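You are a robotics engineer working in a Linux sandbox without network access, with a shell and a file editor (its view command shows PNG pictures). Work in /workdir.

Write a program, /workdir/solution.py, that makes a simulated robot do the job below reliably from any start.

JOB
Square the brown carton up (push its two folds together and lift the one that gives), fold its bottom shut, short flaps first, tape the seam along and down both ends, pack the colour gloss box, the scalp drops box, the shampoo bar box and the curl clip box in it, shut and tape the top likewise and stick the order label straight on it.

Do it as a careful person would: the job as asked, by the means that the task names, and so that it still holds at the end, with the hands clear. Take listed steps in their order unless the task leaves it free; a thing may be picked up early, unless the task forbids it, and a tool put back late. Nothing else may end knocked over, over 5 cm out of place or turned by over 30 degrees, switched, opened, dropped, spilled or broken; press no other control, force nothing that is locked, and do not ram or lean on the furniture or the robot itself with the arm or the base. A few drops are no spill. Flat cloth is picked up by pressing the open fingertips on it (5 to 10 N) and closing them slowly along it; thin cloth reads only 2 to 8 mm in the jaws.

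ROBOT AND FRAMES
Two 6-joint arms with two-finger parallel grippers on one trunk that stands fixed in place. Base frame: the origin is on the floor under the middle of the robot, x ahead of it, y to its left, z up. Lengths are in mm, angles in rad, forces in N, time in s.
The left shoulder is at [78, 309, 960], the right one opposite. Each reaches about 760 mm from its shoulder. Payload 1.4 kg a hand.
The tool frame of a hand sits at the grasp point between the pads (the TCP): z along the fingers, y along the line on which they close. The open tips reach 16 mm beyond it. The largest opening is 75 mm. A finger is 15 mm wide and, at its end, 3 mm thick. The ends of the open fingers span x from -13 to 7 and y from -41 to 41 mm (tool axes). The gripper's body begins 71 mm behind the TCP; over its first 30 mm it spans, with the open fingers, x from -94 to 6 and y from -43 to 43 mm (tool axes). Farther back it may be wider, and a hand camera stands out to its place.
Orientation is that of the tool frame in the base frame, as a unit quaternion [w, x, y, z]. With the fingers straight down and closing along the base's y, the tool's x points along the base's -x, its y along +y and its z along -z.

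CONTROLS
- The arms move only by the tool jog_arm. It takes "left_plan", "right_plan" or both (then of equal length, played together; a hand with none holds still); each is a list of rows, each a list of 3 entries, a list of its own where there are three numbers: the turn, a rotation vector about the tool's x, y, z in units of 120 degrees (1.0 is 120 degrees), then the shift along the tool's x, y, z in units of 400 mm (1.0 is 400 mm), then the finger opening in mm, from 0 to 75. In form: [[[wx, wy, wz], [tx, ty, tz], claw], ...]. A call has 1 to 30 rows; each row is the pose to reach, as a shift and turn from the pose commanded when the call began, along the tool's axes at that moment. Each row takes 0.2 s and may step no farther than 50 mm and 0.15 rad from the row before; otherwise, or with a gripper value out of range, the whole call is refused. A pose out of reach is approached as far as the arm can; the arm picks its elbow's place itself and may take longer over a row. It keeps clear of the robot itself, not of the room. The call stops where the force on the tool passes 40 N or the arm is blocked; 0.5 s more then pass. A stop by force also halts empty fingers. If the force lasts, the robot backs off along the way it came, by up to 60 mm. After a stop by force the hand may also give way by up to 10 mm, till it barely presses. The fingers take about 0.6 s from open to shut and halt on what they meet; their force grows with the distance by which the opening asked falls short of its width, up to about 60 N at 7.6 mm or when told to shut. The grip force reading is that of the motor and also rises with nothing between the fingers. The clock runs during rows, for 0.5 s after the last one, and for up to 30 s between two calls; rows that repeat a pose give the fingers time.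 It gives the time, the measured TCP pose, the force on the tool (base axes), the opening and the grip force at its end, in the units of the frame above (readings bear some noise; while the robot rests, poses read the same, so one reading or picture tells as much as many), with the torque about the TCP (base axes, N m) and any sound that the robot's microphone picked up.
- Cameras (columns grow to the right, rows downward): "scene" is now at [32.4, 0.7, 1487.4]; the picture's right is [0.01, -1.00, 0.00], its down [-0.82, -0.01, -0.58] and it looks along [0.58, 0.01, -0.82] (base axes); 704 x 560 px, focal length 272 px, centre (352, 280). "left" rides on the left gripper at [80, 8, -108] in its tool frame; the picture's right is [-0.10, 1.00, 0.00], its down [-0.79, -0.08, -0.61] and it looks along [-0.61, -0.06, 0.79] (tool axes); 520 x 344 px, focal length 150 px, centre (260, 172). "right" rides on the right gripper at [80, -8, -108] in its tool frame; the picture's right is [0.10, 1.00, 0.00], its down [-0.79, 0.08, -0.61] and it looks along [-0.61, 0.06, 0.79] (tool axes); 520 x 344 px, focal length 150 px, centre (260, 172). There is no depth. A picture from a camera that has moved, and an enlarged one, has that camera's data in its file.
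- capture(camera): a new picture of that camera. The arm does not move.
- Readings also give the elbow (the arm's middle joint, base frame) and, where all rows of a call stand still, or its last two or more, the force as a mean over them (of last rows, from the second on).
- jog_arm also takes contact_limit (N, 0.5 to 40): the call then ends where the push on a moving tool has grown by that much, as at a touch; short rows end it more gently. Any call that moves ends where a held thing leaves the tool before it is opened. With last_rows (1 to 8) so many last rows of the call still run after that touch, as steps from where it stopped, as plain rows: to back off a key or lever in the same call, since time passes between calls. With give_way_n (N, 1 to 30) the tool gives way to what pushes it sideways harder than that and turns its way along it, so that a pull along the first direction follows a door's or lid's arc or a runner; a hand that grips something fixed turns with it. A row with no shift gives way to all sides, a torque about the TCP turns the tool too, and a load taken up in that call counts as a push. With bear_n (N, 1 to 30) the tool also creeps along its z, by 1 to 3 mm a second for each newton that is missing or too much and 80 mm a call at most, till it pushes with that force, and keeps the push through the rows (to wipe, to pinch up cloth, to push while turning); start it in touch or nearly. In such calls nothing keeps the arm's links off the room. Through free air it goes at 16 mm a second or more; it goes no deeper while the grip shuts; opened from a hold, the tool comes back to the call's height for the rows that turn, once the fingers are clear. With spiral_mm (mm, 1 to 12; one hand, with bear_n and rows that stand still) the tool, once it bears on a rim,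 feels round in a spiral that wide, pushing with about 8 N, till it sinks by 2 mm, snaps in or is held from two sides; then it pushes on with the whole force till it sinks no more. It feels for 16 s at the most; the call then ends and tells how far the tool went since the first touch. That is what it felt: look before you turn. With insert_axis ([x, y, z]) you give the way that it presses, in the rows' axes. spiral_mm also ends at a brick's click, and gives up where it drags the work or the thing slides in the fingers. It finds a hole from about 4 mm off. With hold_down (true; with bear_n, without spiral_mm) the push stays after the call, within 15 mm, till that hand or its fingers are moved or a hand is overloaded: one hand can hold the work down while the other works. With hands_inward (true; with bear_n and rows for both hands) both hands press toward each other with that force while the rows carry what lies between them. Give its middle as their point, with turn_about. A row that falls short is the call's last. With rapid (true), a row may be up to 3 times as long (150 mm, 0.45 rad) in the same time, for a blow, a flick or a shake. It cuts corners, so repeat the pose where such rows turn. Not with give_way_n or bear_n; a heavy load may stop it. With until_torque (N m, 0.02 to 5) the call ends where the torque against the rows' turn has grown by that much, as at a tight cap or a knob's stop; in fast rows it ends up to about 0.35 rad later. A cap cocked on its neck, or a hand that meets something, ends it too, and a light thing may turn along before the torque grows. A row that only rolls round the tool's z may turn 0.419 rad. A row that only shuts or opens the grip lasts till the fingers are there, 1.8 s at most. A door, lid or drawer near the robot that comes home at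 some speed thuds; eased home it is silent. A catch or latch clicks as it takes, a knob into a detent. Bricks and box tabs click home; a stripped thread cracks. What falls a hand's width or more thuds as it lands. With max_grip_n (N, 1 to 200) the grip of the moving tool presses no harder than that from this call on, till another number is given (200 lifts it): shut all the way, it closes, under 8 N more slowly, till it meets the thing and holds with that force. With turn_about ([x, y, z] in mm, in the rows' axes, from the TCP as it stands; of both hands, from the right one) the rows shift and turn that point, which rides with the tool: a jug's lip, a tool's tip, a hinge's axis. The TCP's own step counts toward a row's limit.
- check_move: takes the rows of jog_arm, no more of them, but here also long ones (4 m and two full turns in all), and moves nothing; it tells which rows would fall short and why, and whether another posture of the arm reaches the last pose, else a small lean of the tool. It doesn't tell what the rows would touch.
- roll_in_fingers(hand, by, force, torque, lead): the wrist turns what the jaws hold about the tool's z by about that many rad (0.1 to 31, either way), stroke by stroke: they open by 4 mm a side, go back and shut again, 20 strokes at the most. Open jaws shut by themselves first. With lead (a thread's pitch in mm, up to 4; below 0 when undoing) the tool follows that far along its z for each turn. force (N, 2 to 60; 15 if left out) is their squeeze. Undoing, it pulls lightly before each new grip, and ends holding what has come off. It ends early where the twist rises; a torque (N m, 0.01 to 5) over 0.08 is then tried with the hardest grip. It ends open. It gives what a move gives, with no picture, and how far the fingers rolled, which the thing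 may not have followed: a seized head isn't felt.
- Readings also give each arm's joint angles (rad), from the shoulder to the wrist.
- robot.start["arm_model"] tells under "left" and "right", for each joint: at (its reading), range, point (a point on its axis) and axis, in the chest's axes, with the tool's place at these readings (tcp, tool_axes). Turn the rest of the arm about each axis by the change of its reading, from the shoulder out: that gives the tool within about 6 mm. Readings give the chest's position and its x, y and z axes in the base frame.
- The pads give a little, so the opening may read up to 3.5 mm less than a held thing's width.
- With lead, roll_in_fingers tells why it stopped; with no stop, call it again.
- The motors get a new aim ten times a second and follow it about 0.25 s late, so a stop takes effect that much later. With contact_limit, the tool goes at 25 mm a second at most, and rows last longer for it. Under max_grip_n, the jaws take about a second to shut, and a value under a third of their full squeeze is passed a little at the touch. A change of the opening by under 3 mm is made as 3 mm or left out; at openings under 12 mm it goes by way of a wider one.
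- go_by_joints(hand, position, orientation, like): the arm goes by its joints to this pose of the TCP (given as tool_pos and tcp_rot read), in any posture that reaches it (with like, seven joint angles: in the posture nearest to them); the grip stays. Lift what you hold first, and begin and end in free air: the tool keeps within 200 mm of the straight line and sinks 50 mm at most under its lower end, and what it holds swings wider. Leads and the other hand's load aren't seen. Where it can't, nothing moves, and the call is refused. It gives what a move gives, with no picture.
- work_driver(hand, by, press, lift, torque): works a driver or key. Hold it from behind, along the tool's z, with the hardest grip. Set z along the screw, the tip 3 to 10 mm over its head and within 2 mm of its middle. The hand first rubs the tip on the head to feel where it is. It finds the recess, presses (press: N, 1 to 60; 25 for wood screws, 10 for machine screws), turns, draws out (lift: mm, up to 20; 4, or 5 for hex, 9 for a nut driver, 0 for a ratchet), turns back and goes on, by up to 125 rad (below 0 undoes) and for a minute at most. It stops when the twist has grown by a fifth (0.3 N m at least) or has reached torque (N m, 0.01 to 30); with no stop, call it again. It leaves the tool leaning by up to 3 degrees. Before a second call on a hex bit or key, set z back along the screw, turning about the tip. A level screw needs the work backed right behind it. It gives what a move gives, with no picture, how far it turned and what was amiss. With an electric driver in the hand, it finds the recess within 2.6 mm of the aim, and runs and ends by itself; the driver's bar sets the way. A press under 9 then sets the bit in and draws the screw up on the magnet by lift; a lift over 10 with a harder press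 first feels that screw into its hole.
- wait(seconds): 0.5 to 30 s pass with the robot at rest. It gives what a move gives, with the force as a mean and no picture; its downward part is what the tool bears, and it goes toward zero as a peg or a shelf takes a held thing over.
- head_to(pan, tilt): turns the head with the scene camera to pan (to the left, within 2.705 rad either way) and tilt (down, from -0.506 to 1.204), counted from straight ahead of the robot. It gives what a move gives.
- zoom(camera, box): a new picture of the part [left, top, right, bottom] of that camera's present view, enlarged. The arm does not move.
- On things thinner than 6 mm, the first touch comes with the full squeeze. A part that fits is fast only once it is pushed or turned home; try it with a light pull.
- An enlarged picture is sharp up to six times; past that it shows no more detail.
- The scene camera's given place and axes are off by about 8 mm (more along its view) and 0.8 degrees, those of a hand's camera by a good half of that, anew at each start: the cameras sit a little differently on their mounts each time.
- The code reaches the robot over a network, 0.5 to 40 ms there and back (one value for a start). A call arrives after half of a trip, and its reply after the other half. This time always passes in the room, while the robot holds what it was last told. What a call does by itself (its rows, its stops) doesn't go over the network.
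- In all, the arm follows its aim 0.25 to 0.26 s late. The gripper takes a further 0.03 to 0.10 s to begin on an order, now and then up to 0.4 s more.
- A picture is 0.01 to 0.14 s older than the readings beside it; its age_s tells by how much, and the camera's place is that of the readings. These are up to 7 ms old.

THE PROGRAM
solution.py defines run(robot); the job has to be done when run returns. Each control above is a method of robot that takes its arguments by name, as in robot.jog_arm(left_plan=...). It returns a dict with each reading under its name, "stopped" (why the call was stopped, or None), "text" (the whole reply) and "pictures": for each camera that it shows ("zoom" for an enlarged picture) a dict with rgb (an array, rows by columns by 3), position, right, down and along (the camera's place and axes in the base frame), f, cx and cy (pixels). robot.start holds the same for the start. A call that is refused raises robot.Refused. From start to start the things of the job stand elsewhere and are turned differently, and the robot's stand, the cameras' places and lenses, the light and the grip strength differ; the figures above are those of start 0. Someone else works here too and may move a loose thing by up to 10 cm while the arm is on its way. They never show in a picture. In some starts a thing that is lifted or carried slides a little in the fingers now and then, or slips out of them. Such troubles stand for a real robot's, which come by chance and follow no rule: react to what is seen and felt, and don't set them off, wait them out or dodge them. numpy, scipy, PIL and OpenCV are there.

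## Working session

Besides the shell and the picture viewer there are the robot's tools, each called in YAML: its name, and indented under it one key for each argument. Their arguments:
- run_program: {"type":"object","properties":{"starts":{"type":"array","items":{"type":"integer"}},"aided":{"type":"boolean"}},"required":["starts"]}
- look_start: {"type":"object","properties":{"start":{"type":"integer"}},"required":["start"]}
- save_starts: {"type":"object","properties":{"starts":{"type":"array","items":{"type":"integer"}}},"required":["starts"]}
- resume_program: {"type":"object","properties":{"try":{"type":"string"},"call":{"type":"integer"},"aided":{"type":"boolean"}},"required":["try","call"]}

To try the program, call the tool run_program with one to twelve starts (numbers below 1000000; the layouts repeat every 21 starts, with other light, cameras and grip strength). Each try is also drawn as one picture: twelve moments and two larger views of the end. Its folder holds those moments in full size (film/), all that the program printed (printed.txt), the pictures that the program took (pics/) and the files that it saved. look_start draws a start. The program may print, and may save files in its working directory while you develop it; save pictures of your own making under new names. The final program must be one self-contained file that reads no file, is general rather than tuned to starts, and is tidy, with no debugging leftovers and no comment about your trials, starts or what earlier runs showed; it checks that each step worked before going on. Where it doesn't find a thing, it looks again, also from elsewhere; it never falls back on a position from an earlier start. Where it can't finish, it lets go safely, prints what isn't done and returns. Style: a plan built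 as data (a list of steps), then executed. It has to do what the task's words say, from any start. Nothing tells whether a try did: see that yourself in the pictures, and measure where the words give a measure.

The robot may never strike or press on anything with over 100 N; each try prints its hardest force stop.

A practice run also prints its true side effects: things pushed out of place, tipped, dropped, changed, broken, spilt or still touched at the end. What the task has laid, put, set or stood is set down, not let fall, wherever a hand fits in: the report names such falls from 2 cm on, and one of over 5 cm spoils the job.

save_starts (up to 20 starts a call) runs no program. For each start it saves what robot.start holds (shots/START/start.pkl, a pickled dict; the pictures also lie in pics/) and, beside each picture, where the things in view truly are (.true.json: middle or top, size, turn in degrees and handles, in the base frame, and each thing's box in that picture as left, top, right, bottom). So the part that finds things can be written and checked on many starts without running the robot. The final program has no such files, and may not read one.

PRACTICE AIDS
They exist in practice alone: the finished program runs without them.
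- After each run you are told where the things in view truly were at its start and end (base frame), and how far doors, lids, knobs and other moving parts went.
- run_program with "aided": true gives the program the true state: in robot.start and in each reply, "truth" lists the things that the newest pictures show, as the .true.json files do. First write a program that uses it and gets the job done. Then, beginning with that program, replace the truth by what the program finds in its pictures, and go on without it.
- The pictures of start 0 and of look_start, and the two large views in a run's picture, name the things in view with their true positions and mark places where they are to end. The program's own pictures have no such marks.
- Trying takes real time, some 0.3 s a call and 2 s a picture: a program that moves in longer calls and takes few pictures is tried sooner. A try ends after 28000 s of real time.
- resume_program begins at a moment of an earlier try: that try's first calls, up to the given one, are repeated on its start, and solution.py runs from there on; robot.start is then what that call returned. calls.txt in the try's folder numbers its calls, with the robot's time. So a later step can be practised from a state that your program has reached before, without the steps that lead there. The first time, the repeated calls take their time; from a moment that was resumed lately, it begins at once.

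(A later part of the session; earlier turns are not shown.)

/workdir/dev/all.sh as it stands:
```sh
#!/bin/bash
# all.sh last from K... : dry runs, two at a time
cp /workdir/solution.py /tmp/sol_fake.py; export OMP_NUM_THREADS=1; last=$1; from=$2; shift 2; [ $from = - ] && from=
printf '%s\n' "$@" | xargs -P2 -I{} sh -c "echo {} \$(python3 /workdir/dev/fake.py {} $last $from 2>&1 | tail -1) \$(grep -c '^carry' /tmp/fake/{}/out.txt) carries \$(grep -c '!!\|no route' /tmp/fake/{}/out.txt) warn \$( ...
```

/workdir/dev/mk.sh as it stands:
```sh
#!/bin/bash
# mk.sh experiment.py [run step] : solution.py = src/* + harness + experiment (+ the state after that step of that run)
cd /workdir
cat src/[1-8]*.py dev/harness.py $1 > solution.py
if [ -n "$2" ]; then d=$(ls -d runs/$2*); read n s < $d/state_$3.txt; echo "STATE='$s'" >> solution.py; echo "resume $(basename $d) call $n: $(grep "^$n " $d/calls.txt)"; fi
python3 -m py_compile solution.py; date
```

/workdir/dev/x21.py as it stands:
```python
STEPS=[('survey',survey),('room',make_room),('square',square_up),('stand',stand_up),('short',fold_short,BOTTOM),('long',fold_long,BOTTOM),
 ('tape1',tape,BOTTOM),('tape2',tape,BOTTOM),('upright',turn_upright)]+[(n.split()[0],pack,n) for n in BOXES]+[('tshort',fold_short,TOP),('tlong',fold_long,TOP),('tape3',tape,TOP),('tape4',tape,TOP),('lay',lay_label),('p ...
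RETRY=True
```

```bash
cd /workdir && dev/mk.sh dev/x21.py && (nohup dev/all.sh - - 0 1 2 3 4 5 6 7 8 9 10 11 12 13 14 15 16 17 18 19 > /tmp/all.log 2>&1 &) ; cat src/30_things.py src/60_job.py src/62_survey.py
```

```text
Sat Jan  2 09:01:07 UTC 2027
# ---------------------------------------------------------------- the things of the job

TABLE = 740.0
LENGTH, WIDTH, HEIGHT, BOARD, FLAP = 220.0, 150.0, 96.0, 3.5, 76.0
WALLS = ("front", "right", "back", "left")
LONG, SHORT = WALLS[::2], WALLS[1::2]
BOTTOM, TOP = -1, 1
BOXES = {"colour gloss box": (36, 125, 36), "scalp drops box": (36, 100, 36), "shampoo bar box": (50, 70, 30), "curl clip box": (45, 65, 25)}
LABEL = "order label"
TRUNK = [standing(0, 0, 0, 0, (100, 100, 1550)), standing(10, 0, 832, 0, (304, 864, 29))]


@dataclass
class Carton:
    """Its axes run along the front wall from right to left, from front to back, and from bottom to top.

    The angle between its walls is 2 when it is flat; a flap's angle is 0 in line with its wall and 90 when shut.
    """
    centre: np.ndarray
    axes: np.ndarray
    angle: float = 90.0
    flaps: dict = field(default_factory=lambda: dict.fromkeys(product(WALLS, (BOTTOM, TOP)), 0.0))
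    goods: dict = field(default_factory=dict)

    @property
    def shell(self):
        return Solid(self.centre, self.axes, vec(LENGTH, WIDTH, HEIGHT))

    @property
    def along(self):
        return self.axes[:, 0]

    @property
    def yaw(self):
        return azimuth(self.along)

    def creases(self):
        """The middles of the four creases between the walls, from the front wall's left end round."""
        long, short = LENGTH * self.along, WIDTH * (sin(self.angle) * self.axes[:, 1] - cos(self.angle) * self.along)
        return [self.centre + (i * long + j * short) / 2 for i, j in ((1, -1), (-1, -1), (-1, 1), (1, 1))]

    def wall(self, name):
        """A wall, with its x along it, its y inward and its z toward the top."""
        k = WALLS.index(name)
        a, b = (self.creases() * 2)[k:k + 2]
        axes = frame(self.axes[:, 2], x=a - b)
        return Solid((a + b) / 2 - axes[:, 1] * BOARD / 2, axes, vec(norm(a - b), BOARD, HEIGHT - (0, 8)[k % 2]))

    def hinge(self, name, end):
        """The middle of a flap's crease, the way its wall runs on from there, and the way inward."""
        wall = self.wall(name)
        return wall.at(0, 0, end * wall.size[2] / 2), end * wall.axes[:, 2], wall.axes[:, 1]

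    def on_flap(self, name, end, angle, radius, off=0.0):
        """A point so far from a flap's crease and so far off its outer face, with the flap at this angle."""
        point, on, inward = self.hinge(name, end)
        return point + radius * (cos(angle) * on + sin(angle) * inward) + (BOARD / 2 + off) * (sin(angle) * on - cos(angle) * inward)

    def flap(self, name, end):
        wall, point = self.wall(name), self.hinge(name, end)[0]
        middle = self.on_flap(name, end, self.flaps[name, end], FLAP / 2, -BOARD / 2)
        return Solid(middle, frame(middle - point, x=wall.axes[:, 0]), vec(wall.size[0] - 4, BOARD, FLAP))

    def solids(self):
        return [self.wall(name) for name in WALLS] + [self.flap(*key) for key in self.flaps]

    def holds(self, thing):
        return self.axes[2, 2] > 0.9 and bool((np.abs(self.shell.local(thing).centre[:2]) < self.shell.size[:2] / 2).all())

    def floor(self):
        return min(solid.corners()[:, 2].min() for solid in self.solids())

    def put(self, xy, axes=None, **changes):
        """The same carton at rest on the table somewhere else."""
        there = replace(self, centre=vec(xy[0], xy[1], 0), axes=self.axes if axes is None else axes, **changes)
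        return replace(there, centre=there.centre + (TABLE - there.floor()) * EZ)

    def placed(self, x, y, yaw, **changes):
        return self.put((x, y), rot(EZ, yaw - self.yaw) @ self.axes, **changes)

    def folded(self, names, end, angle):
        return replace(self, flaps={**self.flaps, **{(name, end): angle for name in names}})

    def sheared(self, angle):
        """At another angle, with the front wall where it is."""
        there = replace(self, angle=angle)
        return replace(there, centre=self.centre + self.creases()[0] - there.creases()[0])


# The tape gun, in its own axes: from the handle to the roller, toward the blade's side, and up as it lies.
GUN, GUN_WEIGHT, GUN_MASS_CENTRE = "tape gun", 4.5, vec(18, -2, -2)
HANDLE, ROLL, ROLLER = vec(-50, -17.5, -4), vec(36, 10, -2), vec(141.5, -49.5, -2)
GUN_SPHERES = np.array([(u, -17.5, -2, 18) for u in range(-140, -30, 22)] + [(*(ROLL + 30 * heading(a)), 33) for a in range(0, 360, 60)]
                       + [(141.5, -49.5, n, 13) for n in (-16, 0, 16)] + [(100, -30, -18, 18), (122, -35, -14, 17), (122, -32, 12, 15)])
# ---------------------------------------------------------------- the job

PARKED = {hand: Way(vec(170, 560 * side, 1000), rot(EZ, 60 * side) @ DOWN) for hand, side in SIDE.items()}
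ABOVE_THE_TABLE = standing(620, -100, TABLE, 0, (700, 760, HEIGHT + 2 * FLAP))


@dataclass
class Held:
    """A thing in a hand: how and from where it was taken, and how it sits in the tool's axes."""
    name: str
    hand: str
    hold: "Hold"
    origin: Solid
    seat: Solid

    def at(self, thing, force=ZERO):
        """The waypoint that brings it to this place."""
        R = thing.axes @ self.seat.axes.T
        return Way(thing.centre - R @ self.seat.centre, R, 0.0, force, ZERO)


class Job:
    """What is known of the table, and the means to look and to move."""

    def __init__(self, robot):
        self.body = Body(robot)
        self.eyes = Eyes(self.body)
        self.things = {}
        self.carton = FLAT
        self.held = self.work_spot = self.packing_spot = self.lane = self.gun_home = self.stroked = None
        self.taped = set()

    def solids(self, *without):
        solids = TRUNK + [thing.bears(part) for name, thing in self.things.items() if name not in without for part in kind_for(name, thing).bulk]
        return solids + ([] if "carton" in without else self.carton.solids())

    def screens(self, name):
        """What may stand between a camera and this thing."""
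        goods = [self.carton.shell.bears(box) for box in self.carton.goods.values()]
        return self.solids(name, "table", *((GUN, "label feeder") if name == LABEL else ()))[len(TRUNK):] + goods

    def top(self, margin=0):
        """The table's top: from where to where it reaches in x and in y."""
        corners = self.things["table"].corners()[:, :2]
        return np.column_stack([np.sort(corners, 0)[3] + margin, np.sort(corners, 0)[4] - margin])

    def on_table(self, solids):
        """How far within the table's rim these solids lie."""
        points, (low, high) = np.vstack([solid.corners()[:, :2] for solid in solids]), self.top().T
        return min((points - low).min(), (high - points).min())

    def slipped(self):
        return self.held is not None and self.body.arms[self.held.hand].width < min(self.held.hold.width - 1, 3)

    def idle(self, hand):
        return not self.body.arms[hand].goal.force.any() and not (self.held and self.held.hand == hand)

    def travel(self, exact=0, shun=(), **goals):
        """Through free air; a hand that has nothing to do gets out of the way."""
        away = {h: PARKED[h] for h, arm in self.body.arms.items() if self.idle(h) and norm(arm.goal.p - PARKED[h].p) > 1}
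        self.body.travel([*self.solids(), *shun], exact, **{**away, **goals})

    def park(self, *hands):
        self.body.travel(self.solids(), **{hand: PARKED[hand] for hand in hands or SIDE})

    def aim(self, stations, options):
        """For each hand, those of its optional tool axes with which it takes its stations most easily, apart from the other hand; and the ease.

        stations(hand, axes) gives the waypoints, each among its solids.
        """
        ranked = {}
        for hand, choices in options.items():
            eases = [(least(self.body.eases(hand, stations(hand, R))), R) for R in choices]
            ranked[hand] = [(ease, R, [self.body.arms[hand].spheres_at(way)[6:] for way, _ in stations(hand, R)])
                            for ease, R in sorted(eases, key=lambda pair: pair[1][2, 2] / 20 - pair[0])[:60]]

        def checks(choice):
            yield from (ease for ease, _, _ in choice)
            for one, other in combinations(choice, 2):
                yield from (np.interp(apart(a, b), (-25, 12, 50), (-1, 0.5, 1)) for a, b in zip(one[2], other[2]))

        choice, ease = best_of([(sum(1 + R[2, 2] for _, R, _ in choice) / 40, choice) for choice in product(*ranked.values())], checks)
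        log("aim", round(ease, 2), [(h[0], round(e, 2), R[:, 2].round(2).tolist(), R[:, 0].round(2).tolist()) for h, (e, R, _) in zip(ranked, choice or ())])
        return {hand: R for hand, (_, R, _) in zip(ranked, choice or ())}, ease


def least(eases):
    """The least of some eases, 1 at most; one under 0 is bad enough."""
    low = 1.0
    for ease in eases:
        low = min(low, ease)
        if low < 0:
            break
    return low


def feasible(found, what):
    """What a search found, if it can be done at all."""
    option, ease = found
    if ease < 0.05:
        raise Failed(f"no way to {what}")
    return option


@lru_cache(maxsize=None)
def downward(most):
    """Tool axes that lean by up to so much from straight down, to all sides and at every roll."""
    leans = [(0, 0)] + [(lean, side) for lean in range(12, most + 1, 12) for side in np.linspace(0, 360, 6 + lean // 4, endpoint=False)]
    return [rot(heading(side + 90), -lean) @ rot(EZ, roll) @ DOWN for lean, side in leans for roll in range(0, 360, 30)]


def astride(across, leans=range(-60, 61, 5)):
    """Tool axes that close along this level line, at any lean."""
    return [frame(rot(across, lean) @ -EZ, y=side * across) for lean in leans for side in (1, -1)]


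def view(job, hand, target, toward, distance, span, shun=()):
    """A picture of the target from a hand's camera, looking past its fingers and what they hold in about this direction."""
    arm, other, solids = job.body.arms[hand], job.body.arms[OTHER[hand]], [*job.solids(), *shun]
    (eye, axes), other = job.eyes.mounts[hand], other.spheres_at(other.goal)
    own = np.vstack([hand_spheres(hand, round(arm.goal.grip))[:-3], arm.load.spheres])
    ranges = np.linalg.norm(own[:, :3] - eye, axis=1)
    rays = [rot(EY, up) @ rot(axes[:, 1], aside) @ axes[:, 2] for up, aside in product((0, 15, 30), (-45, -30, 0, 30, 45))]
    rays = [ray for ray in rays if (np.arccos((own[:, :3] - eye) @ ray / ranges) - np.arcsin(np.minimum(own[:, 3] / ranges, 1))).min() > 0.12]
    straight = frame(toward, x=vec(0.3, 0.2, 0.9))
    options = []
    for lean, ray, roll in product((0, 20, 40), rays, range(0, 360, 30)):
        for side in range(0, 360, 45 if lean else 360):
            R = straight @ rot(heading(side), lean) @ rot(EZ, roll) @ frame(ray, y=EY).T
            way = Way(target - R @ (eye + distance * ray), R, arm.goal.grip)
            options.append((lean / 100 + norm(arm.solve(way) - arm.q) / 8, way))

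    def checks(way):
        yield from job.body.eases(hand, [(way, solids)])
        yield min(gaps(arm.spheres_at(way), solids).min() / 25, apart(arm.spheres_at(way), other) / 60)

    job.travel(shun=shun, **{hand: feasible(best_of(options, checks), "get a good view")})
    return job.eyes.look(hand, target, span)


def clear_picture(job, solids, span, movable=tuple(SIDE)):
    """A picture of these solids from the head, with an arm parked first if it hides much of them and is free to go."""
    points = np.vstack([solid.outline()[:, :3] for solid in solids])
    whole, arms = job.eyes.placed(job.eyes.whole["scene"]), job.body.arms
    column, row = np.clip(whole.pixels(points), 0, whole.size - 1).astype(int).T
    hiding = [hand for hand in movable if whole.covered(arms[hand].spheres(arms[hand].q, arms[hand].width))[row, column].mean() > 0.12]
    if hiding:
        job.park(*hiding)
    return job.eyes.look("scene", points.mean(0), span)


def glances(job, solids, span, movable=tuple(SIDE)):
    """Pictures in which a thing should show, each with how far from its last place to seek it there:
    one close up from the head, and if the arms are free a wide one and one from each hand, high over all that may stand on the table."""
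    yield clear_picture(job, solids, span, movable), 120
    if len(movable) == 2:
        middle = np.mean([solid.centre for solid in solids], 0)
        job.park()
        yield job.eyes.look("scene", middle, span + 500), 330
        for hand in SIDE:
            with suppress(Failed):
                yield view(job, hand, middle, unit(level(middle - shoulder_of(hand))) - 1.2 * EZ, 450, 1000, [ABOVE_THE_TABLE]), 330


def find(job, name):
    thing = job.things[name]
    kind, place, others = kind_for(name, thing), place_of(thing), job.screens(name)
    for picture, reach in glances(job, kind.parts(place), 320 + max(kind.size)):
        found = kind.confirm(place, [picture], others)
        if found is None:
            found = kind.seek(round_about(place, reach), [picture], others)
        if found is not None:
            job.things[name] = kind.at(*found)
            return job.things[name]
    raise Failed(f"the {name} is not to be seen")


def seen_from(job, hand, name, thing):
    """The exact place of a thing that should lie here, as the hand over it sees it; None if it is not there."""
    kind = replace(kind_for(name, thing), foot=thing.centre[2] - thing.size[2] / 2)
    found = kind.confirm(np.r_[place_of(thing), 0], [job.eyes.look(hand, thing.centre, 2.2 * max(thing.size))], job.screens(name))
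    return None if found is None else kind.at(*found)


def scan_flap(job, carton, picture, key):
    """The carton with this flap at the angle at which its free edges lie best on the picture's; those that show on its crease tell nothing."""
    others = [solid for solid in carton.solids() if norm(solid.centre - carton.flap(*key).centre) > 1] + job.screens("carton")
    across = unit(np.cross(carton.wall(key[0]).axes[:, 0], carton.hinge(*key)[0] - picture.p))

    def support(angle):
        flaps = [carton.folded(key[:1], key[1], angle).flap(*key)]
        tracing = Tracing(picture, flaps, others, None, 12)
        free = ramp(np.abs((tracing.points(flaps) - picture.p) @ across), 5, 10)
        return free @ (tracing.scores(np.zeros(len(free))) - 0.4) - abs(angle - carton.flaps[key]) / 12

    return carton.folded(key[:1], key[1], max(range(-20, 93, 2), key=support))


def fit_carton(job, known, picture, flaps, shear):
    """The carton as the picture shows it near this guess, and how well it fits."""
    def fitted(guess, doubt):
        def carton(v):
            return guess.placed(*v[:3], angle=v[3], flaps={**guess.flaps, **dict(zip(flaps, v[4:]))})

        values = np.r_[place_of(guess), guess.angle, [guess.flaps[key] for key in flaps]]
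        found, score = fit(lambda v: carton(v).solids(), values, (5, 5, 3, shear, *[doubt] * len(flaps)), [picture], job.screens("carton"), reaches=(14, 6, 3))
        return carton(found), score

    carton, score = fitted(known, 0)
    for key in 2 * list(flaps):
        carton = scan_flap(job, carton, picture, key)
    return fitted(carton, 3) if flaps else (carton, score)


def measure(job, *guesses, flaps=(), shear=0.0, movable=tuple(SIDE)):
    """Look at the carton and note how it stands: as known, or as one of these guesses. These flaps may have moved, and its squareness by about shear."""
    for picture, reach in glances(job, job.carton.solids(), 600, movable):
        maps, twists = edge_maps(picture), range(-reach // 4, reach // 4 + 1, 4)
        moved = [guess.placed(*place_of(guess) + sweep(picture, maps, guess.solids(), job.screens("carton"), guess.centre, reach, twists))
                 for guess in (job.carton, *guesses)]
        carton, score = max((fit_carton(job, guess, picture, flaps, shear) for guess in (job.carton, *moved)), key=lambda pair: pair[1])
        if score > 0.39:
            job.carton = carton
            return carton
    raise Failed("the carton is not as it should be")


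def glimpse(job, *guesses, shear):
    """Measure the carton if enough of it shows between the hands at work."""
    with suppress(Failed):
        measure(job, *guesses, shear=shear, movable=())
    return job.carton


# ---------------------------------------------------------------- the first look round

# Joint angles that show the table from many sides and tell each joint's error from the others', well above what lies there.
POSTURES = {
    "left": [(-0.17, 1.2, 0.63, 1.24, 0.41, 0.94), (0.65, 0.6, 0.86, 1.3, 1.88, 1.24), (1.05, 0.82, 0.94, 1.23, 2.56, 1.65),
             (0.08, 0.31, 2.66, -1.27, 0.78, 1.67), (0.52, -0.03, 2.76, -1.2, 1.46, 1.48), (-0.1, 0.48, 2.34, -1.15, 0.32, -1.11),
             (0.19, 0.12, 2.8, -1.2, 0.72, -1.73), (1.13, 0.95, 1.13, 1.23, 2.78, -0.91), (1.05, 0.77, 1.2, 1.23, 2.18, -0.58),
             (0.29, 0.54, 1.44, 1.2, 1.06, -1.67)],
    "right": [(-0.62, 0.75, 1.43, 1.29, 0.66, 0.88), (-0.55, 0.41, 2.07, 1.02, 0.35, 1.37), (0.73, 0.9, 0.85, 1.14, 2.18, 0.29),
              (0.76, 0.84, 0.61, 0.91, 2.85, 1.85), (-0.04, 0.09, 2.51, -1.25, 0.61, 1.37), (0.81, -0.22, 2.81, -1.15, 2.08, 0.88),
              (0.24, -0.02, 2.81, -1.29, 2.4, -0.73), (1.11, 0.28, 2.61, -0.99, 2.8, -1.69), (0.72, 0.55, 1.76, 1.19, 2.91, -1.71),
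              (0.11, 0.36, 1.23, 1.32, 1.51, -1.21)]}
IN_FRONT = ((250, 850), (-500, 450))
UNSEEN = TRUNK + [standing(800, 0, 0, 0, (1150, 2000, 835)), standing(800, -250, 0, 0, (440, 700, 1030))]


def look_round(job):
    """Take pictures from the head and from both hands, and learn the robot's own errors from them."""
    body, eyes = job.body, job.eyes

    def shot(picture):
        arm = body.arms.get(picture.camera)
        return picture, arm and arm.reading, landmarks(picture)

    body.travel(UNSEEN, **PARKED)
    eyes.turn_head(-0.15, 0.95)
    shots = [shot(eyes.look("scene", vec(*spot), 620)) for spot in ((720, -230, 860), (560, 100, 770), (500, -420, 760))]
    for hand, postures in POSTURES.items():
        for q in postures:
            body.travel(UNSEEN, **{hand: Way(*body.arms[hand].pose(q))})
            shots.append(shot(eyes.look(hand)))
        body.travel(UNSEEN, **{hand: PARKED[hand]})
    return calibrate(eyes, shots)


def set_level(job, pictures):
    """The pictures do not tell how high the robot stands, but the height at which the things on the table then show does."""
    rises = []
    for kind in (FLAT_KIND, *(KINDS[name] for name in BOXES)):
        for place in kind.guesses(IN_FRONT, pictures[0])[:1]:
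            place, score = fit(kind.parts, np.r_[place, 0], (8, 8, 5, 8), pictures, [], kind.tint, (30, 10, 4))
            rises += [place[3]] * (score > kind.sure)
    if len(rises) < 2:
        raise Failed("the things of the job are not to be seen")
    log('rises', np.array(rises))
    drop = np.median(rises) * EZ
    job.eyes.correct({**job.eyes.mounts, "scene": (job.eyes.mounts["scene"][0] - drop @ job.eyes.whole["scene"].R, job.eyes.mounts["scene"][1])},
                     {hand: (arm.zero, arm.shift - drop) for hand, arm in job.body.arms.items()})
    return [replace(picture, p=picture.p - drop) for picture in pictures]


def survey(job):
    pictures = look_round(job)
    pictures = set_level(job, [job.eyes.look("scene")] + pictures)

    def seek(name, kind, area):
        place = kind.seek(area, pictures, [])
        if place is None:
            raise Failed(f"the {name} is not to be seen")
        return place

    def note(name, area):
        job.things[name] = KINDS[name].at(*seek(name, KINDS[name], area))

    note("table", ((500, 850), (-420, 50)))
    (near, far), (right, left) = job.top()
    note("leaflet", ((near + 300, far - 70), (right + 200, left - 200)))
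    for name in (LABEL, GUN, *BOXES):
        note(name, job.top())
    job.carton = job.carton.placed(*seek("carton", FLAT_KIND, job.top(40)))
    job.things["label feeder"] = KINDS["label feeder"].at(*job.things[LABEL].at(26, 0, 0)[:2], job.things[LABEL].yaw)
```

```bash
cd /workdir && cat src/64_carry.py src/80_plan.py
```

```text
# ---------------------------------------------------------------- taking, carrying and dragging

PACKING_REACH = 515.0


@dataclass(eq=False)
class Hold:
    """The tool's place and axes in a thing's own axes, the thing's width there, and by how much the jaws open wider."""
    p: np.ndarray
    R: np.ndarray
    width: float
    spare: float

    def on(self, thing, share=1.0):
        return Way(thing.at(*self.p), thing.axes @ self.R, min(self.width + share * self.spare, OPEN), ZERO, ZERO)


def on_handle(lean, side, back=0):
    return Hold(HANDLE - back * EX, frame(sin(lean) * EX - cos(lean) * EZ, y=side * EY), 22, 44)


def on_box(size, shift, lean, side):
    R = frame(rot(EX, lean) @ -EZ, y=side * EX)
    return Hold(vec(0, shift * size[1], size[2] / 2 - 15) - TIP * R[:, 2], R, size[0], 24)


def holds_of(name, size):
    """The ways to take a thing from above, each with its cost."""
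    if name == GUN:
        holds = [(abs(lean) / 400 + back / 100, on_handle(lean, side, back)) for lean, side, back in product(range(-20, 41, 10), (1, -1), (0, 15, 30))]
        spheres = hand_spheres("right", 66)
        return [(cost, hold) for cost, hold in holds if gaps(np.column_stack([hold.p + spheres[:, :3] @ hold.R.T, spheres[:, 3]]), KINDS[GUN].bulk[1:]).min() > 12]
    return [(abs(shift) / 3 + abs(lean) / 600, on_box(size, shift, lean, side))
            for shift, lean, side in product((0, -0.15, 0.15, -0.3, 0.3), (0, -10, 10, -20, 20, -32, 32, -45, 45, -56, 56), (1, -1))]


def load_of(name, seat):
    if name == GUN:
        return Load(GUN_WEIGHT, seat.at(*GUN_MASS_CENTRE), np.array([(*seat.at(*sphere[:3]), sphere[3]) for sphere in GUN_SPHERES]))
    if name == LABEL:
        return Load(0.0, seat.centre, np.array([(*seat.at(x, y, -sag), 18) for x, sag in ((0, 10), (42, 28)) for y in (-22, 22)]))
    return Load(0.6, seat.centre, np.array([(*seat.at(0, f * seat.size[1], 0), 0.62 * seat.size[0]) for f in (-0.35, 0, 0.35)]))


def way_down(job, thing):
    """The shifts from its place through which a thing comes down to it; into the carton, well off the flap at the nearer end."""
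    carton = job.carton
    if not carton.holds(thing):
        return [55 * EZ, 6 * EZ]
    rim = carton.centre[2] + HEIGHT / 2 - thing.corners()[:, 2].min()
    inward = 14 * np.sign(carton.along @ (carton.centre - thing.centre)) * carton.along
    return [inward + (rim + above) * EZ for above in (FLAP + 14, FLAP / 2, -12)] + [6 * EZ]


def hold_eases(job, name, thing, hand, hold, share):
    """How easily a hand takes or leaves a thing at this place, with the jaws so far open."""
    way, solids = hold.on(thing, share), job.solids(name)
    yield from job.body.eases(hand, [(way.moved(shift), solids) for shift in (ZERO, *way_down(job, thing)[:-1])], job.carton.holds(thing))
    yield gaps(job.body.arms[hand].spheres_at(way)[:6], job.solids(name, "table")).min() / 4 + 0.6


def best_carry(job, name, thing, goals, hands=tuple(SIDE), enough=np.inf):
    """The hand, the hold and the goal, of these (cost, goal) pairs, with which the thing is most easily carried; and the ease."""
    picks = [(cost, hand, hold, least(hold_eases(job, name, thing, hand, hold, 1))) for hand in hands for cost, hold in holds_of(name, thing.size)]

    def checks(option):
        hand, hold, goal, ease = option
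        yield ease
        yield from hold_eases(job, name, goal, hand, hold, 0.25)

    options = [(cost + more, (hand, hold, goal, ease)) for cost, hand, hold, ease in picks if ease > 0 for more, goal in goals]
    option, ease = best_of(options, checks, enough)
    return option and option[:3], ease


def either_way(box, cost=0.0):
    return [(cost, replace(box, axes=box.axes @ rot(EZ, turn))) for turn in (0, 180)]


def take(job, name, hand, hold):
    body, arm, known = job.body, job.body.arms[hand], job.things[name]
    job.travel(exact=1, **{hand: hold.on(known).moved(55 * EZ)})
    thing = seen_from(job, hand, name, known)
    if thing is None:
        raise Failed(f"the {name} is no longer where it was")
    body.move(**{hand: hold.on(thing).moved(26 * EZ)}, step=15, exact=1)
    body.move(**{hand: hold.on(thing)}, step=10, exact=2, tag='down')
    if arm.miss()[0] > 8:
        raise Failed(f"the fingers do not get round the {name}")
    body.move(**{hand: Way(grip=0.0)}, hold=9, max_grip_n=200 if name == GUN else 14, tag='shut')
    if abs(arm.width - hold.width + 1) > 4:
        raise Failed(f"the {name} is not in the fingers")
    job.held = Held(name, hand, hold, thing, arm.tool.local(thing))
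    arm.load = load_of(name, job.held.seat)
    del job.things[name]
    body.move(**{hand: arm.goal.moved(55 * EZ)}, step=12, hold=1, tag='lift')
    check_held(job)


def check_held(job):
    if job.slipped():
        raise Failed(f"the {job.held.name} has slipped out")


def note_fall(job):
    """What has slipped out lies about under the hand."""
    held, arm = job.held, job.body.arms[job.held.hand]
    job.things[held.name] = kind_for(held.name, held.seat).at(*place_of(arm.tool.bears(held.seat)))
    job.held, arm.load = None, Load()


def reseat(job):
    """See how the thing now sits in the fingers, unless the gripper hides most of it: it may have slid or turned between them."""
    check_held(job)
    held, arm = job.held, job.body.arms[job.held.hand]
    if held.seat.centre[0] < -40:
        return
    kind = kind_for(held.name, held.seat)
    picture = job.eyes.look(held.hand)

    def seat(v):
        return Solid(v[:3], turned(v[3:]), ZERO).bears(held.seat)

    v, score = fit(lambda v: [arm.tool.bears(seat(v)).bears(part) for part in kind.shown], np.zeros(6), (5, 1, 5, 0.01, 0.07, 0.01),
                   [picture], [], kind.tint, (16, 7, 3))
    log('   reseat', v[:3], np.degrees(v[3:]), round(score, 2)); seat_truth(job, seat(v))
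    if score > 0.6:
        held.seat = seat(v)
        arm.load = load_of(held.name, held.seat)


def put(job, goal):
    body, held, shifts = job.body, job.held, way_down(job, goal)
    hand, arm = held.hand, job.body.arms[held.hand]
    job.travel(exact=1, **{hand: held.at(goal).moved(shifts[0])})
    reseat(job)
    way = held.at(goal)
    for shift in shifts:
        body.move(**{hand: way.moved(shift)}, step=10, exact=2, tag='lower')
        check_held(job)
        if arm.miss()[0] > (25 if held.name == GUN else 14):
            raise Failed(f"the {held.name} does not get down to its place")
    arm.load = Load()
    body.move(**{hand: way.moved(ZERO, -(5 if held.name == GUN else 1.5) * EZ)}, step=3, hold=2, tag='set')
    free = replace(way, grip=min(arm.width + (40 if held.name == GUN else 12), OPEN))
    body.move(**{hand: free}, hold=2, max_grip_n=200)
    job.held, job.things[held.name] = None, goal
    body.move(**{hand: free.moved(25 * EZ)}, step=8, exact=1, tag='free')
    body.move(**{hand: [free.moved(shift) for shift in shifts[-2::-1]]}, step=15)


def put_back(job):
    """Set the held thing down where it was taken from, or as near there as there is room."""
    held, solids, others = job.held, job.solids(), job.solids("table")

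    def checks(goal):
        parts = [goal.bears(part) for part in kind_for(held.name, goal).bulk]
        yield min(job.on_table(parts) - job.on_table([held.origin]), job.on_table(parts), 0) / 10 + 1
        yield clearance(parts, others) / 5
        yield from (4 * ease for ease in job.body.eases(held.hand, [(held.at(goal).moved(shift), solids) for shift in way_down(job, goal)], True))

    goals = [(norm(shift) / 400, held.origin.moved(shift)) for shift in grid((-150, 151, 30), (-150, 151, 30), (0, 1, 1))]
    put(job, best_of(goals, checks)[0])


def carry(job, name, hand, hold, goal):
    log('carry', name, hand, hold.p, hold.R[:, 2].round(2).tolist(), place_of(job.things[name]), '->', place_of(goal))
    take(job, name, hand, hold)
    put(job, goal)


def plan_drag(job, name, courses):
    among = job.solids(), job.solids(name)
    return job.aim(lambda h, R: [(touching(courses[h][k], -EZ, R), among[k]) for k in (0, -1)], dict.fromkeys(courses, downward(48)))


def drag(job, name, courses, force):
    """Drag a thing over the table with a fingertip of one or both hands pressed on it, through each hand's points."""
    body, R = job.body, feasible(plan_drag(job, name, courses), f"drag the {name}")

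    def at(k, push):
        return {h: touching(points[k], -EZ, R[h], push) for h, points in courses.items()}

    job.travel(**at(0, -35))
    body.move(**at(0, -8), exact=2)
    body.move(**at(0, force), hold=1, tag='press')
    body.move(**{h: [touching(b, -EZ, R[h], force).moved(ZERO, force * (0.3 * unit(b - a + 1e-6) - EZ)) for a, b in zip(points, points[1:])]
                 for h, points in courses.items()}, step=6, hold=1, tag='slid')
    body.move(**at(-1, 0))
    body.move(**at(-1, -40))


def drag_box(job, name, point, shift):
    points = [point, point + shift]
    hand = max(SIDE, key=lambda h: plan_drag(job, name, {h: points})[1] - max(norm(p - shoulder_of(h)) for p in points) / 300)
    drag(job, name, {hand: points}, 8)


def draw_near(job, name):
    """Drag a box that neither hand can take to where one can."""
    box, others = job.things[name], job.solids(name, "table")

    def checks(shift):
        yield job.on_table([box.moved(shift)]) / 15
        yield clearance([box.moved(f * shift) for f in (0.3, 0.6, 1)], others) / 8
        yield best_carry(job, name, box.moved(shift), [(0, box.moved(shift))], enough=1)[1]

    shifts = [far * heading(way) for far in (50, 80, 110, 140) for way in range(100, 261, 16)]
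    shift = feasible(best_of([(norm(shift) / 400, shift) for shift in shifts], checks, 1), f"get at the {name}")
    log('draw near', name, box.centre, shift)
    drag_box(job, name, box.at(0, 0, box.size[2] / 2) - box.size[0] / 5 * unit(shift), shift)
    job.things[name] = box.moved(shift)


def plan_aside(job, name):
    """The carry that takes a box to a free place left of the carton's work, where the left hand can take it aslant to pack it; and its ease."""
    (near, _), (_, left) = job.top()
    box, others, goals = job.things[name], job.solids(name, "table"), []
    for x, y, turn in grid((near + 40, 640, 25), (job.lane + 20, left - 20, 25), (-20, 21, 20)):
        out = vec(x, y, 0) - level(shoulder_of("left"))
        spot = standing(x, y, TABLE, azimuth(out) - 90 + turn, box.size)
        if job.on_table([spot]) > 10 and spot.corners()[:, 1].min() > job.lane and (room := clearance([spot], others)) > 26:
            cost = max(abs(norm(out) - 420) - 70, 0) / 300 + abs(turn) / 200 + min(room, 80) / 600 + (left - y) / 1500
            goals += either_way(spot, cost + 1 - least(hold_eases(job, name, spot, "left", on_box(box.size, 0.15, 45, -1), 1)))
    return best_carry(job, name, box, goals, enough=0.9)


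def set_aside(job, name):
    for _ in range(3):
        how, ease = plan_aside(job, name)
        if ease > 0.25:
            return carry(job, name, *how)
        draw_near(job, name)
        find(job, name)
    raise Failed(f"no way to set the {name} aside")


def make_room(job):
    """Choose where the carton is to be worked on and where to be packed, and set the boxes that lie in its way aside."""
    fixed, near = job.solids("carton", "table", *BOXES), job.top()[0, 0]
    wanted = vec(420, -150) + max(near - 335, 0) * vec(1, 0.8)

    def checks(xy):
        yield (gaps(np.array([(*xy, z, 0) for z in (760, 820, 900)]), fixed).min() - 140) / 30

    spots = grid((near + 85, wanted[0] + 1, 5), (-250, -50, 10))
    job.work_spot = feasible(best_of([(norm(xy - wanted) / 300, xy) for xy in spots], checks), "stand the carton on the table")
    ahead = max(near + 65, 380) - shoulder_of("left")[0]
    job.packing_spot = shoulder_of("left")[:2] + vec(ahead, -np.sqrt(PACKING_REACH**2 - ahead**2))
    job.lane = max(job.work_spot[1] + 190, job.packing_spot[1] + 165, job.carton.creases()[0][1] + 100)
    log('spots', job.work_spot, job.packing_spot, 'lane', job.lane)
    for name in BOXES:
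        find(job, name)
    while strays := [name for name in BOXES if job.things[name].corners()[:, 1].min() < job.lane - 12]:
        name = max(strays, key=lambda name: plan_aside(job, name)[1] - job.things[name].centre[0] / 5000)
        set_aside(job, name)
        find(job, name)




# ---------------------------------------------------------------- the plan

ATTEMPTS = 4


@dataclass
class Step:
    what: str
    do: callable
    args: tuple = ()


PLAN = [Step("look the table over", survey),
        Step("make room for the carton", make_room),
        Step("square the carton up", square_up),
        Step("fold the bottom's short flaps", fold_short, (BOTTOM,)),
        Step("fold the bottom's long flaps", fold_long, (BOTTOM,)),
        Step("tape the bottom over one end", tape, (BOTTOM,)),
        Step("tape the bottom over the other end", tape, (BOTTOM,)),
        Step("turn the carton upright", turn_upright),
        *(Step(f"pack the {name}", pack, (name,)) for name in BOXES),
        Step("fold the top's short flaps", fold_short, (TOP,)),
        Step("fold the top's long flaps", fold_long, (TOP,)),
        Step("tape the top over one end", tape, (TOP,)),
        Step("tape the top over the other end", tape, (TOP,)),
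        Step("lay the label on the carton", lay_label),
        Step("press the label down", press_label),
        Step("put the tape gun back", return_gun)]


def let_go(job, for_good):
    """After a mishap: stop pushing, let go of what should not be held, put back what is, and take the hands away.

    The label, which would stick wherever it is put, stays in the hand while there is another try.
    """
    body = job.body
    for hand in SIDE:
        body.halt(hand)
    if job.slipped():
        note_fall(job)
    body.move(**{h: Way(grip=min(arm.width + 30, OPEN) if job.idle(h) and not arm.goal.grip and arm.width > 1 else None) for h, arm in body.arms.items()},
              hold=3)
    for hand in SIDE:
        with suppress(Crowded):
            body.back_off(hand, job.solids())
    with suppress(Failed):
        job.park(*filter(job.idle, SIDE))
    if job.held and (job.held.name != LABEL or for_good):
        put_back(job)
    job.park(*filter(job.idle, SIDE))


def attempt(job, step):
    """Whether the step was done; after a mishap it is begun again from a new look."""
    for k in range(1, ATTEMPTS + 1):
        try:
            step.do(job, *step.args)
            return True
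        except (Failed, job.body.robot.Refused) as mishap:
            print(f"{step.what}: {mishap}")
            log('MISHAP', step.what, mishap, '#', job.body.robot.n)
        for _ in range(3):
            with suppress(Failed, job.body.robot.Refused):
                let_go(job, k == ATTEMPTS)
                break
        else:
            break
    return False


def run(robot):
    job = Job(robot)
    for k, step in enumerate(PLAN):
        if not attempt(job, step):
            print("Not done: " + "; ".join(left.what for left in PLAN[k:]) + ".")
            return
    print("The carton is packed, taped and labelled.")
```

```bash
cd /workdir && cat src/70_carton.py src/76_pack.py
```

```text
# ---------------------------------------------------------------- squaring and turning the carton

WORK_YAW = 105.0


class Squaring:
    """The hands' places for squaring a flat carton: the left one pins the ledge by which the lower layer's flap
    stands out, and so holds the left fold, while the right one pushes the right fold toward it and lifts it."""

    def __init__(self, flat):
        self.along = along = unit(level(flat.along))
        self.away = away = np.cross(along, EZ)
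        left_fold, self.hinge = (level(crease) + TABLE * EZ for crease in flat.creases()[:2])
        self.ledge = left_fold - 115 * along - (HEIGHT / 2 + FLAP) * away
        self.pin = frame(0.75 * away - 0.4 * along - EZ, y=away)
        self.slant = frame(0.3 * away + 0.7 * along - 0.7 * EZ, x=-away)

    def pinning(self, depth, height, force=ZERO):
        return tip_at(self.ledge + depth * self.away + height * EZ, self.pin, force=force)

    def pushing(self, angle, radius, tilt=None, push=0.0, height=0.0):
        R = self.slant if tilt is None else frame(sin(tilt) * self.along - cos(tilt) * EZ, x=-self.away)
        point = self.hinge + radius * (sin(angle) * EZ - cos(angle) * self.along) + height * EZ
        return tip_at(point, R, force=push * (self.along + EZ / 3))


def squaring_eases(job, flat):
    plan, around, loose = Squaring(flat), job.solids("carton"), job.solids("carton", "table")
    yield (plan.ledge[0] - job.top()[0, 0]) / 20
    yield from job.body.eases("right", [(way, around) for way in (plan.pushing(0, 166, 25), plan.pushing(21, 141, 45), plan.pushing(137, 110))])
    yield from job.body.eases("left", [(plan.pinning(-8, 4), around)])
    yield from (clearance(flat.sheared(angle).solids(), loose) / 10 for angle in (2, 135))


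def lay_ready(job):
    """Slide the flat carton to where it can be squared and bent past square without touching anything."""
    for _ in range(4):
        start = measure(job)
        if least(squaring_eases(job, start)) > 0.55:
            return
        options = [(norm(shift[:2]) / 400 + abs(yaw - start.yaw) / 200, start.placed(*start.centre[:2] + shift, yaw))
                   for shift in grid((-60, 121, 10), (-90, 121, 10)) for yaw in range(75, 111, 5)]
        goal, ease = best_of(options, lambda flat: squaring_eases(job, flat))
        log('lay', place_of(start), '->', place_of(goal), round(ease, 2))
        if ease < least(squaring_eases(job, start)) + 0.15:
            break
        course = [start.placed(*place_of(start) + f * (place_of(goal) - place_of(start))) for f in np.linspace(0, 1, 5)]
        drag(job, "carton", {hand: [there.shell.at(115 * side, 3, 0) for there in course] for hand, side in SIDE.items()}, 6)
        job.carton = goal
    feasible((None, least(squaring_eases(job, measure(job)))), "square the carton")


def pin_ledge(job, plan):
    body = job.body
    body.move(plan.pinning(-8, 10), exact=1)
    body.move(plan.pinning(-8, 0, -2 * EZ), hold=2, tag='table')
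    table = body.left.tip[2] - TABLE
    for depth in (-8, 1, 5, 8):
        body.move(plan.pinning(depth, table + 6), exact=3)
    body.move(plan.pinning(8, table + 3, 2 * plan.away - 12 * EZ), hold=2, tag='press')


def lying_guesses(carton):
    return [carton.sheared(angle) for angle in (2, 20, 40, 60, 80, 95)]


def square_up(job):
    """Open the carton and bend it past square, so that its creases spring back to square."""
    body = job.body
    if measure(job, *lying_guesses(job.carton), shear=8).angle < 12:
        lay_ready(job)
    start = job.carton
    if start.angle > 80:
        return
    plan = Squaring(start)
    arc = [(0, 142, 25, 2, -6), (6, 141, 25, 3), (13, 141, 32, 3), (21, 141, 45, 3),
           (30, 135, None, 3), (42, 125, None, 3), (60, 120, None, 1), (80, 120, None, 1), (100, 120, None, 1)]
    first = max((k for k, point in enumerate(arc) if point[0] < start.angle - 12), default=0)
    angle, _, tilt = arc[first][:3]
    job.travel(left=plan.pinning(-12, 35), right=plan.pushing(angle, 166 + 14 * (first > 0), tilt, height=35 * (first < 2)))
    pin_ledge(job, plan)
    if first == 0:
        body.move(right=plan.pushing(0, 166, 25, height=10), exact=1)
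        body.move(right=plan.pushing(0, 166, 25, height=-6), hold=2)
    body.move(right=plan.pushing(*arc[first]), step=4, hold=2, tag='touch')
    if first < 3:
        body.move(right=[plan.pushing(*point) for point in arc[first + 1:4]], step=3, turn=2, hold=1, tag='lift')
        job.carton = start.sheared(22)
        if glimpse(job, start, shear=6).angle < 10:
            raise Failed("the fold does not lift")
    body.move(right=[plan.pushing(*point) for point in arc[max(first, 4):]], step=8, turn=3)
    body.move(right=[plan.pushing(120, 112), plan.pushing(137, 110)], step=8, hold=2, tag='over')
    job.carton = start.sheared(88)
    body.wait(7)
    body.move(right=[plan.pushing(angle, 110) for angle in (120, 100, 80, 60)], step=12)
    body.move([plan.pinning(8, 15), plan.pinning(-35, 30)], plan.pushing(60, 150), step=15)
    if measure(job, *lying_guesses(job.carton), shear=8).angle < 80:
        raise Failed("the carton does not stay square")


def on_flap(flap, hold, grip, off=0):
    """The jaws on a flap, or drawn so far off it: so far along it, slanted so much in its plane, and with the camera to this side."""
    shift, slant, side = hold
    along, normal, out = flap.axes.T
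    return Way(flap.at(shift, 0, 10 + off), frame(sin(slant) * along - cos(slant) * out, y=side * normal), grip, ZERO, ZERO)


def raising(start, x, y, yaw):
    """The poses through which the lying carton turns up over its far edge, or the standing one slides, to stand at this place."""
    axis, twist, lying, course = unit(level(start.along)), wrap(yaw - start.yaw, 180), start.axes[2, 2] > -0.9, []
    for angle, share, lift in ((0, 0, 0), (15, 0.1, 14), (30, 0.4, 24), (55, 0.8, 30), (78, 1, 26), (90, 1, 16), (90, 1, -3)):
        there = start.put(start.centre[:2] + share * (vec(x, y) - start.centre[:2]), rot(EZ, share * twist) @ rot(axis, lying * angle) @ start.axes)
        course.append(replace(there, centre=there.centre + lift * EZ))
    return [start.folded(["back"], BOTTOM, -15) if lying else start] + course[1:]


def stand_up(job):
    """Take the carton by a flap, which leaves it square, and stand it on the flaps of its top at the work spot."""
    body, start, key = job.body, measure(job, shear=3), ("back", BOTTOM)
    if start.axes[2, 2] < -0.9 and norm(start.centre[:2] - job.work_spot) < 65 and abs(wrap(start.yaw - WORK_YAW, 180)) < 20:
        return
    around, loose = job.solids("carton"), job.solids("carton", "table")
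    options = []
    for dx, dy, yaw in product((0, 20, 40), (0, -20, 20, -40, 40), (WORK_YAW, 95)):
        course = raising(start, *job.work_spot + (dx, dy), yaw)
        room = min(clearance(there.solids(), loose) for there in course[2:]) / 12
        among = [(there.flap(*key), around + [s for s in there.solids() if norm(s.centre - there.flap(*key).centre) > 1]) for there in course]
        options += [((dx + abs(dy)) / 200 + (WORK_YAW - yaw) / 100 + (abs(shift) + abs(slant)) / 500, (hand, (shift, slant, side), course, room, among))
                    for hand, shift, slant, side in product(SIDE, (0, -25, 25, -50, 50), range(-60, 61, 10), (1, -1))]

    def checks(option):
        hand, hold, _, room, among = option
        yield room
        yield from body.eases(hand, [(on_flap(flap, hold, 4), solids) for flap, solids in among[1:-1]])
        yield from body.eases(hand, [(on_flap(flap, hold, 50, back), solids) for flap, solids in (among[0], among[-1]) for back in (0, 52)])

    found = best_of(options, checks)
    hand, hold, course, _, _ = feasible(found, "stand the carton up")
    log('hold', hand, hold, place_of(course[-1]), round(found[1], 2))
    arm, grasp = body.arms[hand], on_flap(course[0].flap(*key), hold, 0.0)
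    round_it = replace(on_flap(start.flap(*key), hold, 50), R=grasp.R)
    job.travel(exact=1, **{hand: round_it.moved(58 * start.flap(*key).axes[:, 2])})
    body.move(**{hand: round_it}, step=15, exact=1)
    body.move(**{hand: grasp}, hold=9, max_grip_n=25, tag='clamped')
    if not 1 < arm.width < 8:
        raise Failed("the flap is not in the fingers")
    body.move(**{hand: [on_flap(there.flap(*key), hold, 0.0) for there in course[1:-1]]}, step=14, turn=5, tag='led')
    body.move(**{hand: on_flap(course[-1].flap(*key), hold, 0.0)}, step=8, turn=4, exact=1, tag='set')
    body.move(**{hand: Way(grip=50.0)}, hold=2, max_grip_n=200)
    body.move(**{hand: arm.goal.moved(55 * EZ)}, step=15)
    job.carton = course[-1].put(course[-1].centre)
    if measure(job, start, shear=3).axes[2, 2] > -0.9:
        raise Failed("the carton has fallen back")


def pinch_spots(carton, axis, point):
    """Spots on the two walls across this axis of the carton, in line with this point, for the hand on either side:
    each one's place and the way into its wall, in the carton's axes."""
    side, spots = np.sign(carton.axes[1, axis]), {}
    for hand in SIDE:
        wall = max(map(carton.wall, WALLS), key=lambda wall: -side * SIDE[hand] * wall.axes[:, 1] @ carton.axes[:, axis])
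        inward = wall.axes[:, 1]
        spots[hand] = (point - ((point - wall.centre) @ inward + BOARD / 2) * inward - carton.centre) @ carton.axes, inward @ carton.axes
    return spots


@dataclass
class Lead:
    """The carton's way through some poses, led by a fingertip on each of two spots that push so hard and weigh on it so much."""
    course: list
    spots: dict
    force: float
    weighs: tuple = (0.0,)

    def touch(self, hand, R, k, push):
        there, (place, way) = self.course[k], self.spots[hand]
        tip = touching(there.shell.at(*place), there.axes @ way, R, push)
        return replace(tip, force=tip.force - self.weighs[min(k, len(self.weighs) - 1)] * EZ) if push > 0 else tip

    def plan(self, job):
        """The tool axes for each hand, and the ease."""
        last, around = len(self.course) - 1, job.solids("carton")
        room = min(clearance(there.solids(), job.solids("carton", "table")) for there in self.course[last // 2:]) / 10
        if room < 0:
            return None, room
        marks = [(0, -25), (last, -25)] + [(k, 0) for k in {0, last // 3, 2 * last // 3, last}]
        among = [around + self.course[k].solids() for k, _ in marks]
        options = {h: [R for R in downward(72) if min(R[:, 2] @ there.axes @ way for there in self.course) > 0.25] for h, (_, way) in self.spots.items()}
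        R, ease = job.aim(lambda h, axes: [(self.touch(h, axes, *mark), solids) for mark, solids in zip(marks, among)], options)
        return R, min(ease, room)

    def run(self, job):
        body, last, R = job.body, len(self.course) - 1, feasible(self.plan(job), "lead the carton")

        def both(stations, push):
            return {h: [self.touch(h, R[h], k, push) for k in stations] for h in SIDE}

        job.travel(**{h: self.touch(h, R[h], 0, -25) for h in SIDE})
        body.move(**both([0], -7), exact=2, tag='near')
        body.move(**both([0], self.force), step=4, hold=1)
        for k in range(1, last + 1, 3):
            body.move(**both(range(k, min(k + 3, last + 1)), self.force), step=10, hold=1)
        body.move(**both([last], 0), step=4)
        body.move(**both([last], -25), step=8)
        job.carton = self.course[-1]


def shoving(start, xy, twist, axis):
    course = [start.placed(*start.centre[:2] + f * (xy - start.centre[:2]), start.yaw + f * twist)
              for f in np.linspace(0, 1, 4 + int(abs(twist) / 12))]
    return Lead(course, pinch_spots(start, axis, start.centre + 22 * EZ), 4 + len(start.goods) / 4)


def bring(job, xy, yaw, slack=20):
    """Slide and turn the carton to this place, a stroke at a time, each by a pair of walls that face the hands."""
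    for _ in range(8):
        start = job.carton
        turn = (yaw - start.yaw + 100) % 360 - 100
        if abs(turn) < slack / 3 and norm(xy - start.centre[:2]) < slack:
            return
        options = []
        for axis in (0, 1):
            line = azimuth(start.axes[:, axis]) % 180
            if abs(start.axes[2, axis]) < 0.1 and 25 < line < 155:
                twists = {float(np.clip(turn, min(limit - line, 0), max(180 - limit - line, 0))) for limit in (32, 42, 52, 62)}
                options += [(abs(turn - twist) / 100 + abs(line + twist / 2 - 90) / 1000, shoving(start, xy, twist, axis)) for twist in twists
                            if abs(twist) > 10 or twist == turn]
        feasible(best_of(options, lambda lead: [lead.plan(job)[1]], 0.6), "turn the carton").run(job)
        measure(job, shear=1)
    raise Failed("the carton does not get to its place")


def seam_way(carton):
    """Along the carton, toward the robot's left."""
    return unit(level(carton.along)) * np.sign(carton.along[1])


def nearest_yaw(carton, yaw):
    return carton.yaw + wrap(yaw - carton.yaw, 180)


def tipping(start):
    """The carton tips away from the robot onto its next face, held by its end walls near their upper far corner."""
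    axis = seam_way(start)
    away = np.cross(axis, EZ)

    def extent(carton):
        spread = np.vstack([solid.corners() for solid in carton.solids()])
        return (spread @ away).max(), spread[spread[:, 2] < TABLE + 1.5] @ away

    far, course = extent(start)[0], []
    for angle in (0, 6, 14, 24, 34, 45, 57, 70, 82, 90):
        there = start.put(start.centre[:2], rot(axis, angle) @ start.axes)
        out, feet = extent(there)
        shift = min(far - (feet.max() if angle < 90 else feet.min()), far + 100 - out)
        course.append(replace(there, centre=there.centre + shift * away))
    corner = max(start.wall("left").corners(), key=lambda point: point @ (away + EZ))
    return Lead(course, pinch_spots(start, 0, corner - 16 * (away + EZ)), 5, (0, 1.5, 1.5, 1.5, 1, 0.5))


def turn_upright(job):
    """Tip the carton over twice, each time from a place with room behind it."""
    for _ in range(4):
        start = measure(job)
        if start.axes[2, 2] > 0.9:
            return
        near = job.top()[0, 0] + 62
        places = [start.placed(x, job.work_spot[1] + dy, nearest_yaw(start, yaw)) for x, dy, yaw in product((max(near, 370), near), (0, -40, 40, -80), (90, 100))]
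        options = [(0.1 + 0.01 * k, there) for k, there in enumerate(places)] + [(0, start)]
        there = feasible(best_of(options, lambda there: [tipping(there).plan(job)[1]], 0.6), "tip the carton over")
        bring(job, there.centre[:2], there.yaw, 15)
        before = job.carton
        tipping(before).run(job)
        measure(job, before)
    raise Failed("the carton does not tip over")


# ---------------------------------------------------------------- packing

# Two stacks at the right end leave room to bend the left flap well past shut.
# Each box's place along the seam and aside, the height of what it lies on, and how it is tipped to keep the fingers off the wall.
SLOTS = dict(zip(BOXES, ((-42, 26, 0, 5), (-50, -26, 0, 5), (-60, 27, 36, 8), (-60, -30, 36, 8))))


def slot(carton, name, tipped=False):
    along, aside, under, tip = SLOTS[name]
    x, y, _ = on_seam(carton, along, 0, aside)
    box = standing(x, y, TABLE + 2 * BOARD + 0.75 + under, azimuth(seam_way(carton)) - 90, BOXES[name])
    return replace(box, axes=box.axes @ rot(EY, -np.sign(aside) * tip), centre=box.centre + sin(tip) * 18 * EZ) if tipped else box


def plan_packing(job, name):
    return best_carry(job, name, job.things[name], either_way(slot(job.carton, name, True)))


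def pack(job, name):
    measure(job, flaps=[(wall, TOP) for wall in WALLS])
    bring(job, job.packing_spot, nearest_yaw(job.carton, WORK_YAW))
    find(job, name)
    how, ease = plan_packing(job, name)
    if ease < 0.25:
        set_aside(job, name)
        find(job, name)
        how = feasible(plan_packing(job, name), f"pack the {name}")
    carry(job, name, *how)
    box = seen_from(job, how[0], name, slot(job.carton, name))
    del job.things[name]
    job.carton.goods[name] = job.carton.shell.local(box or slot(job.carton, name))
```

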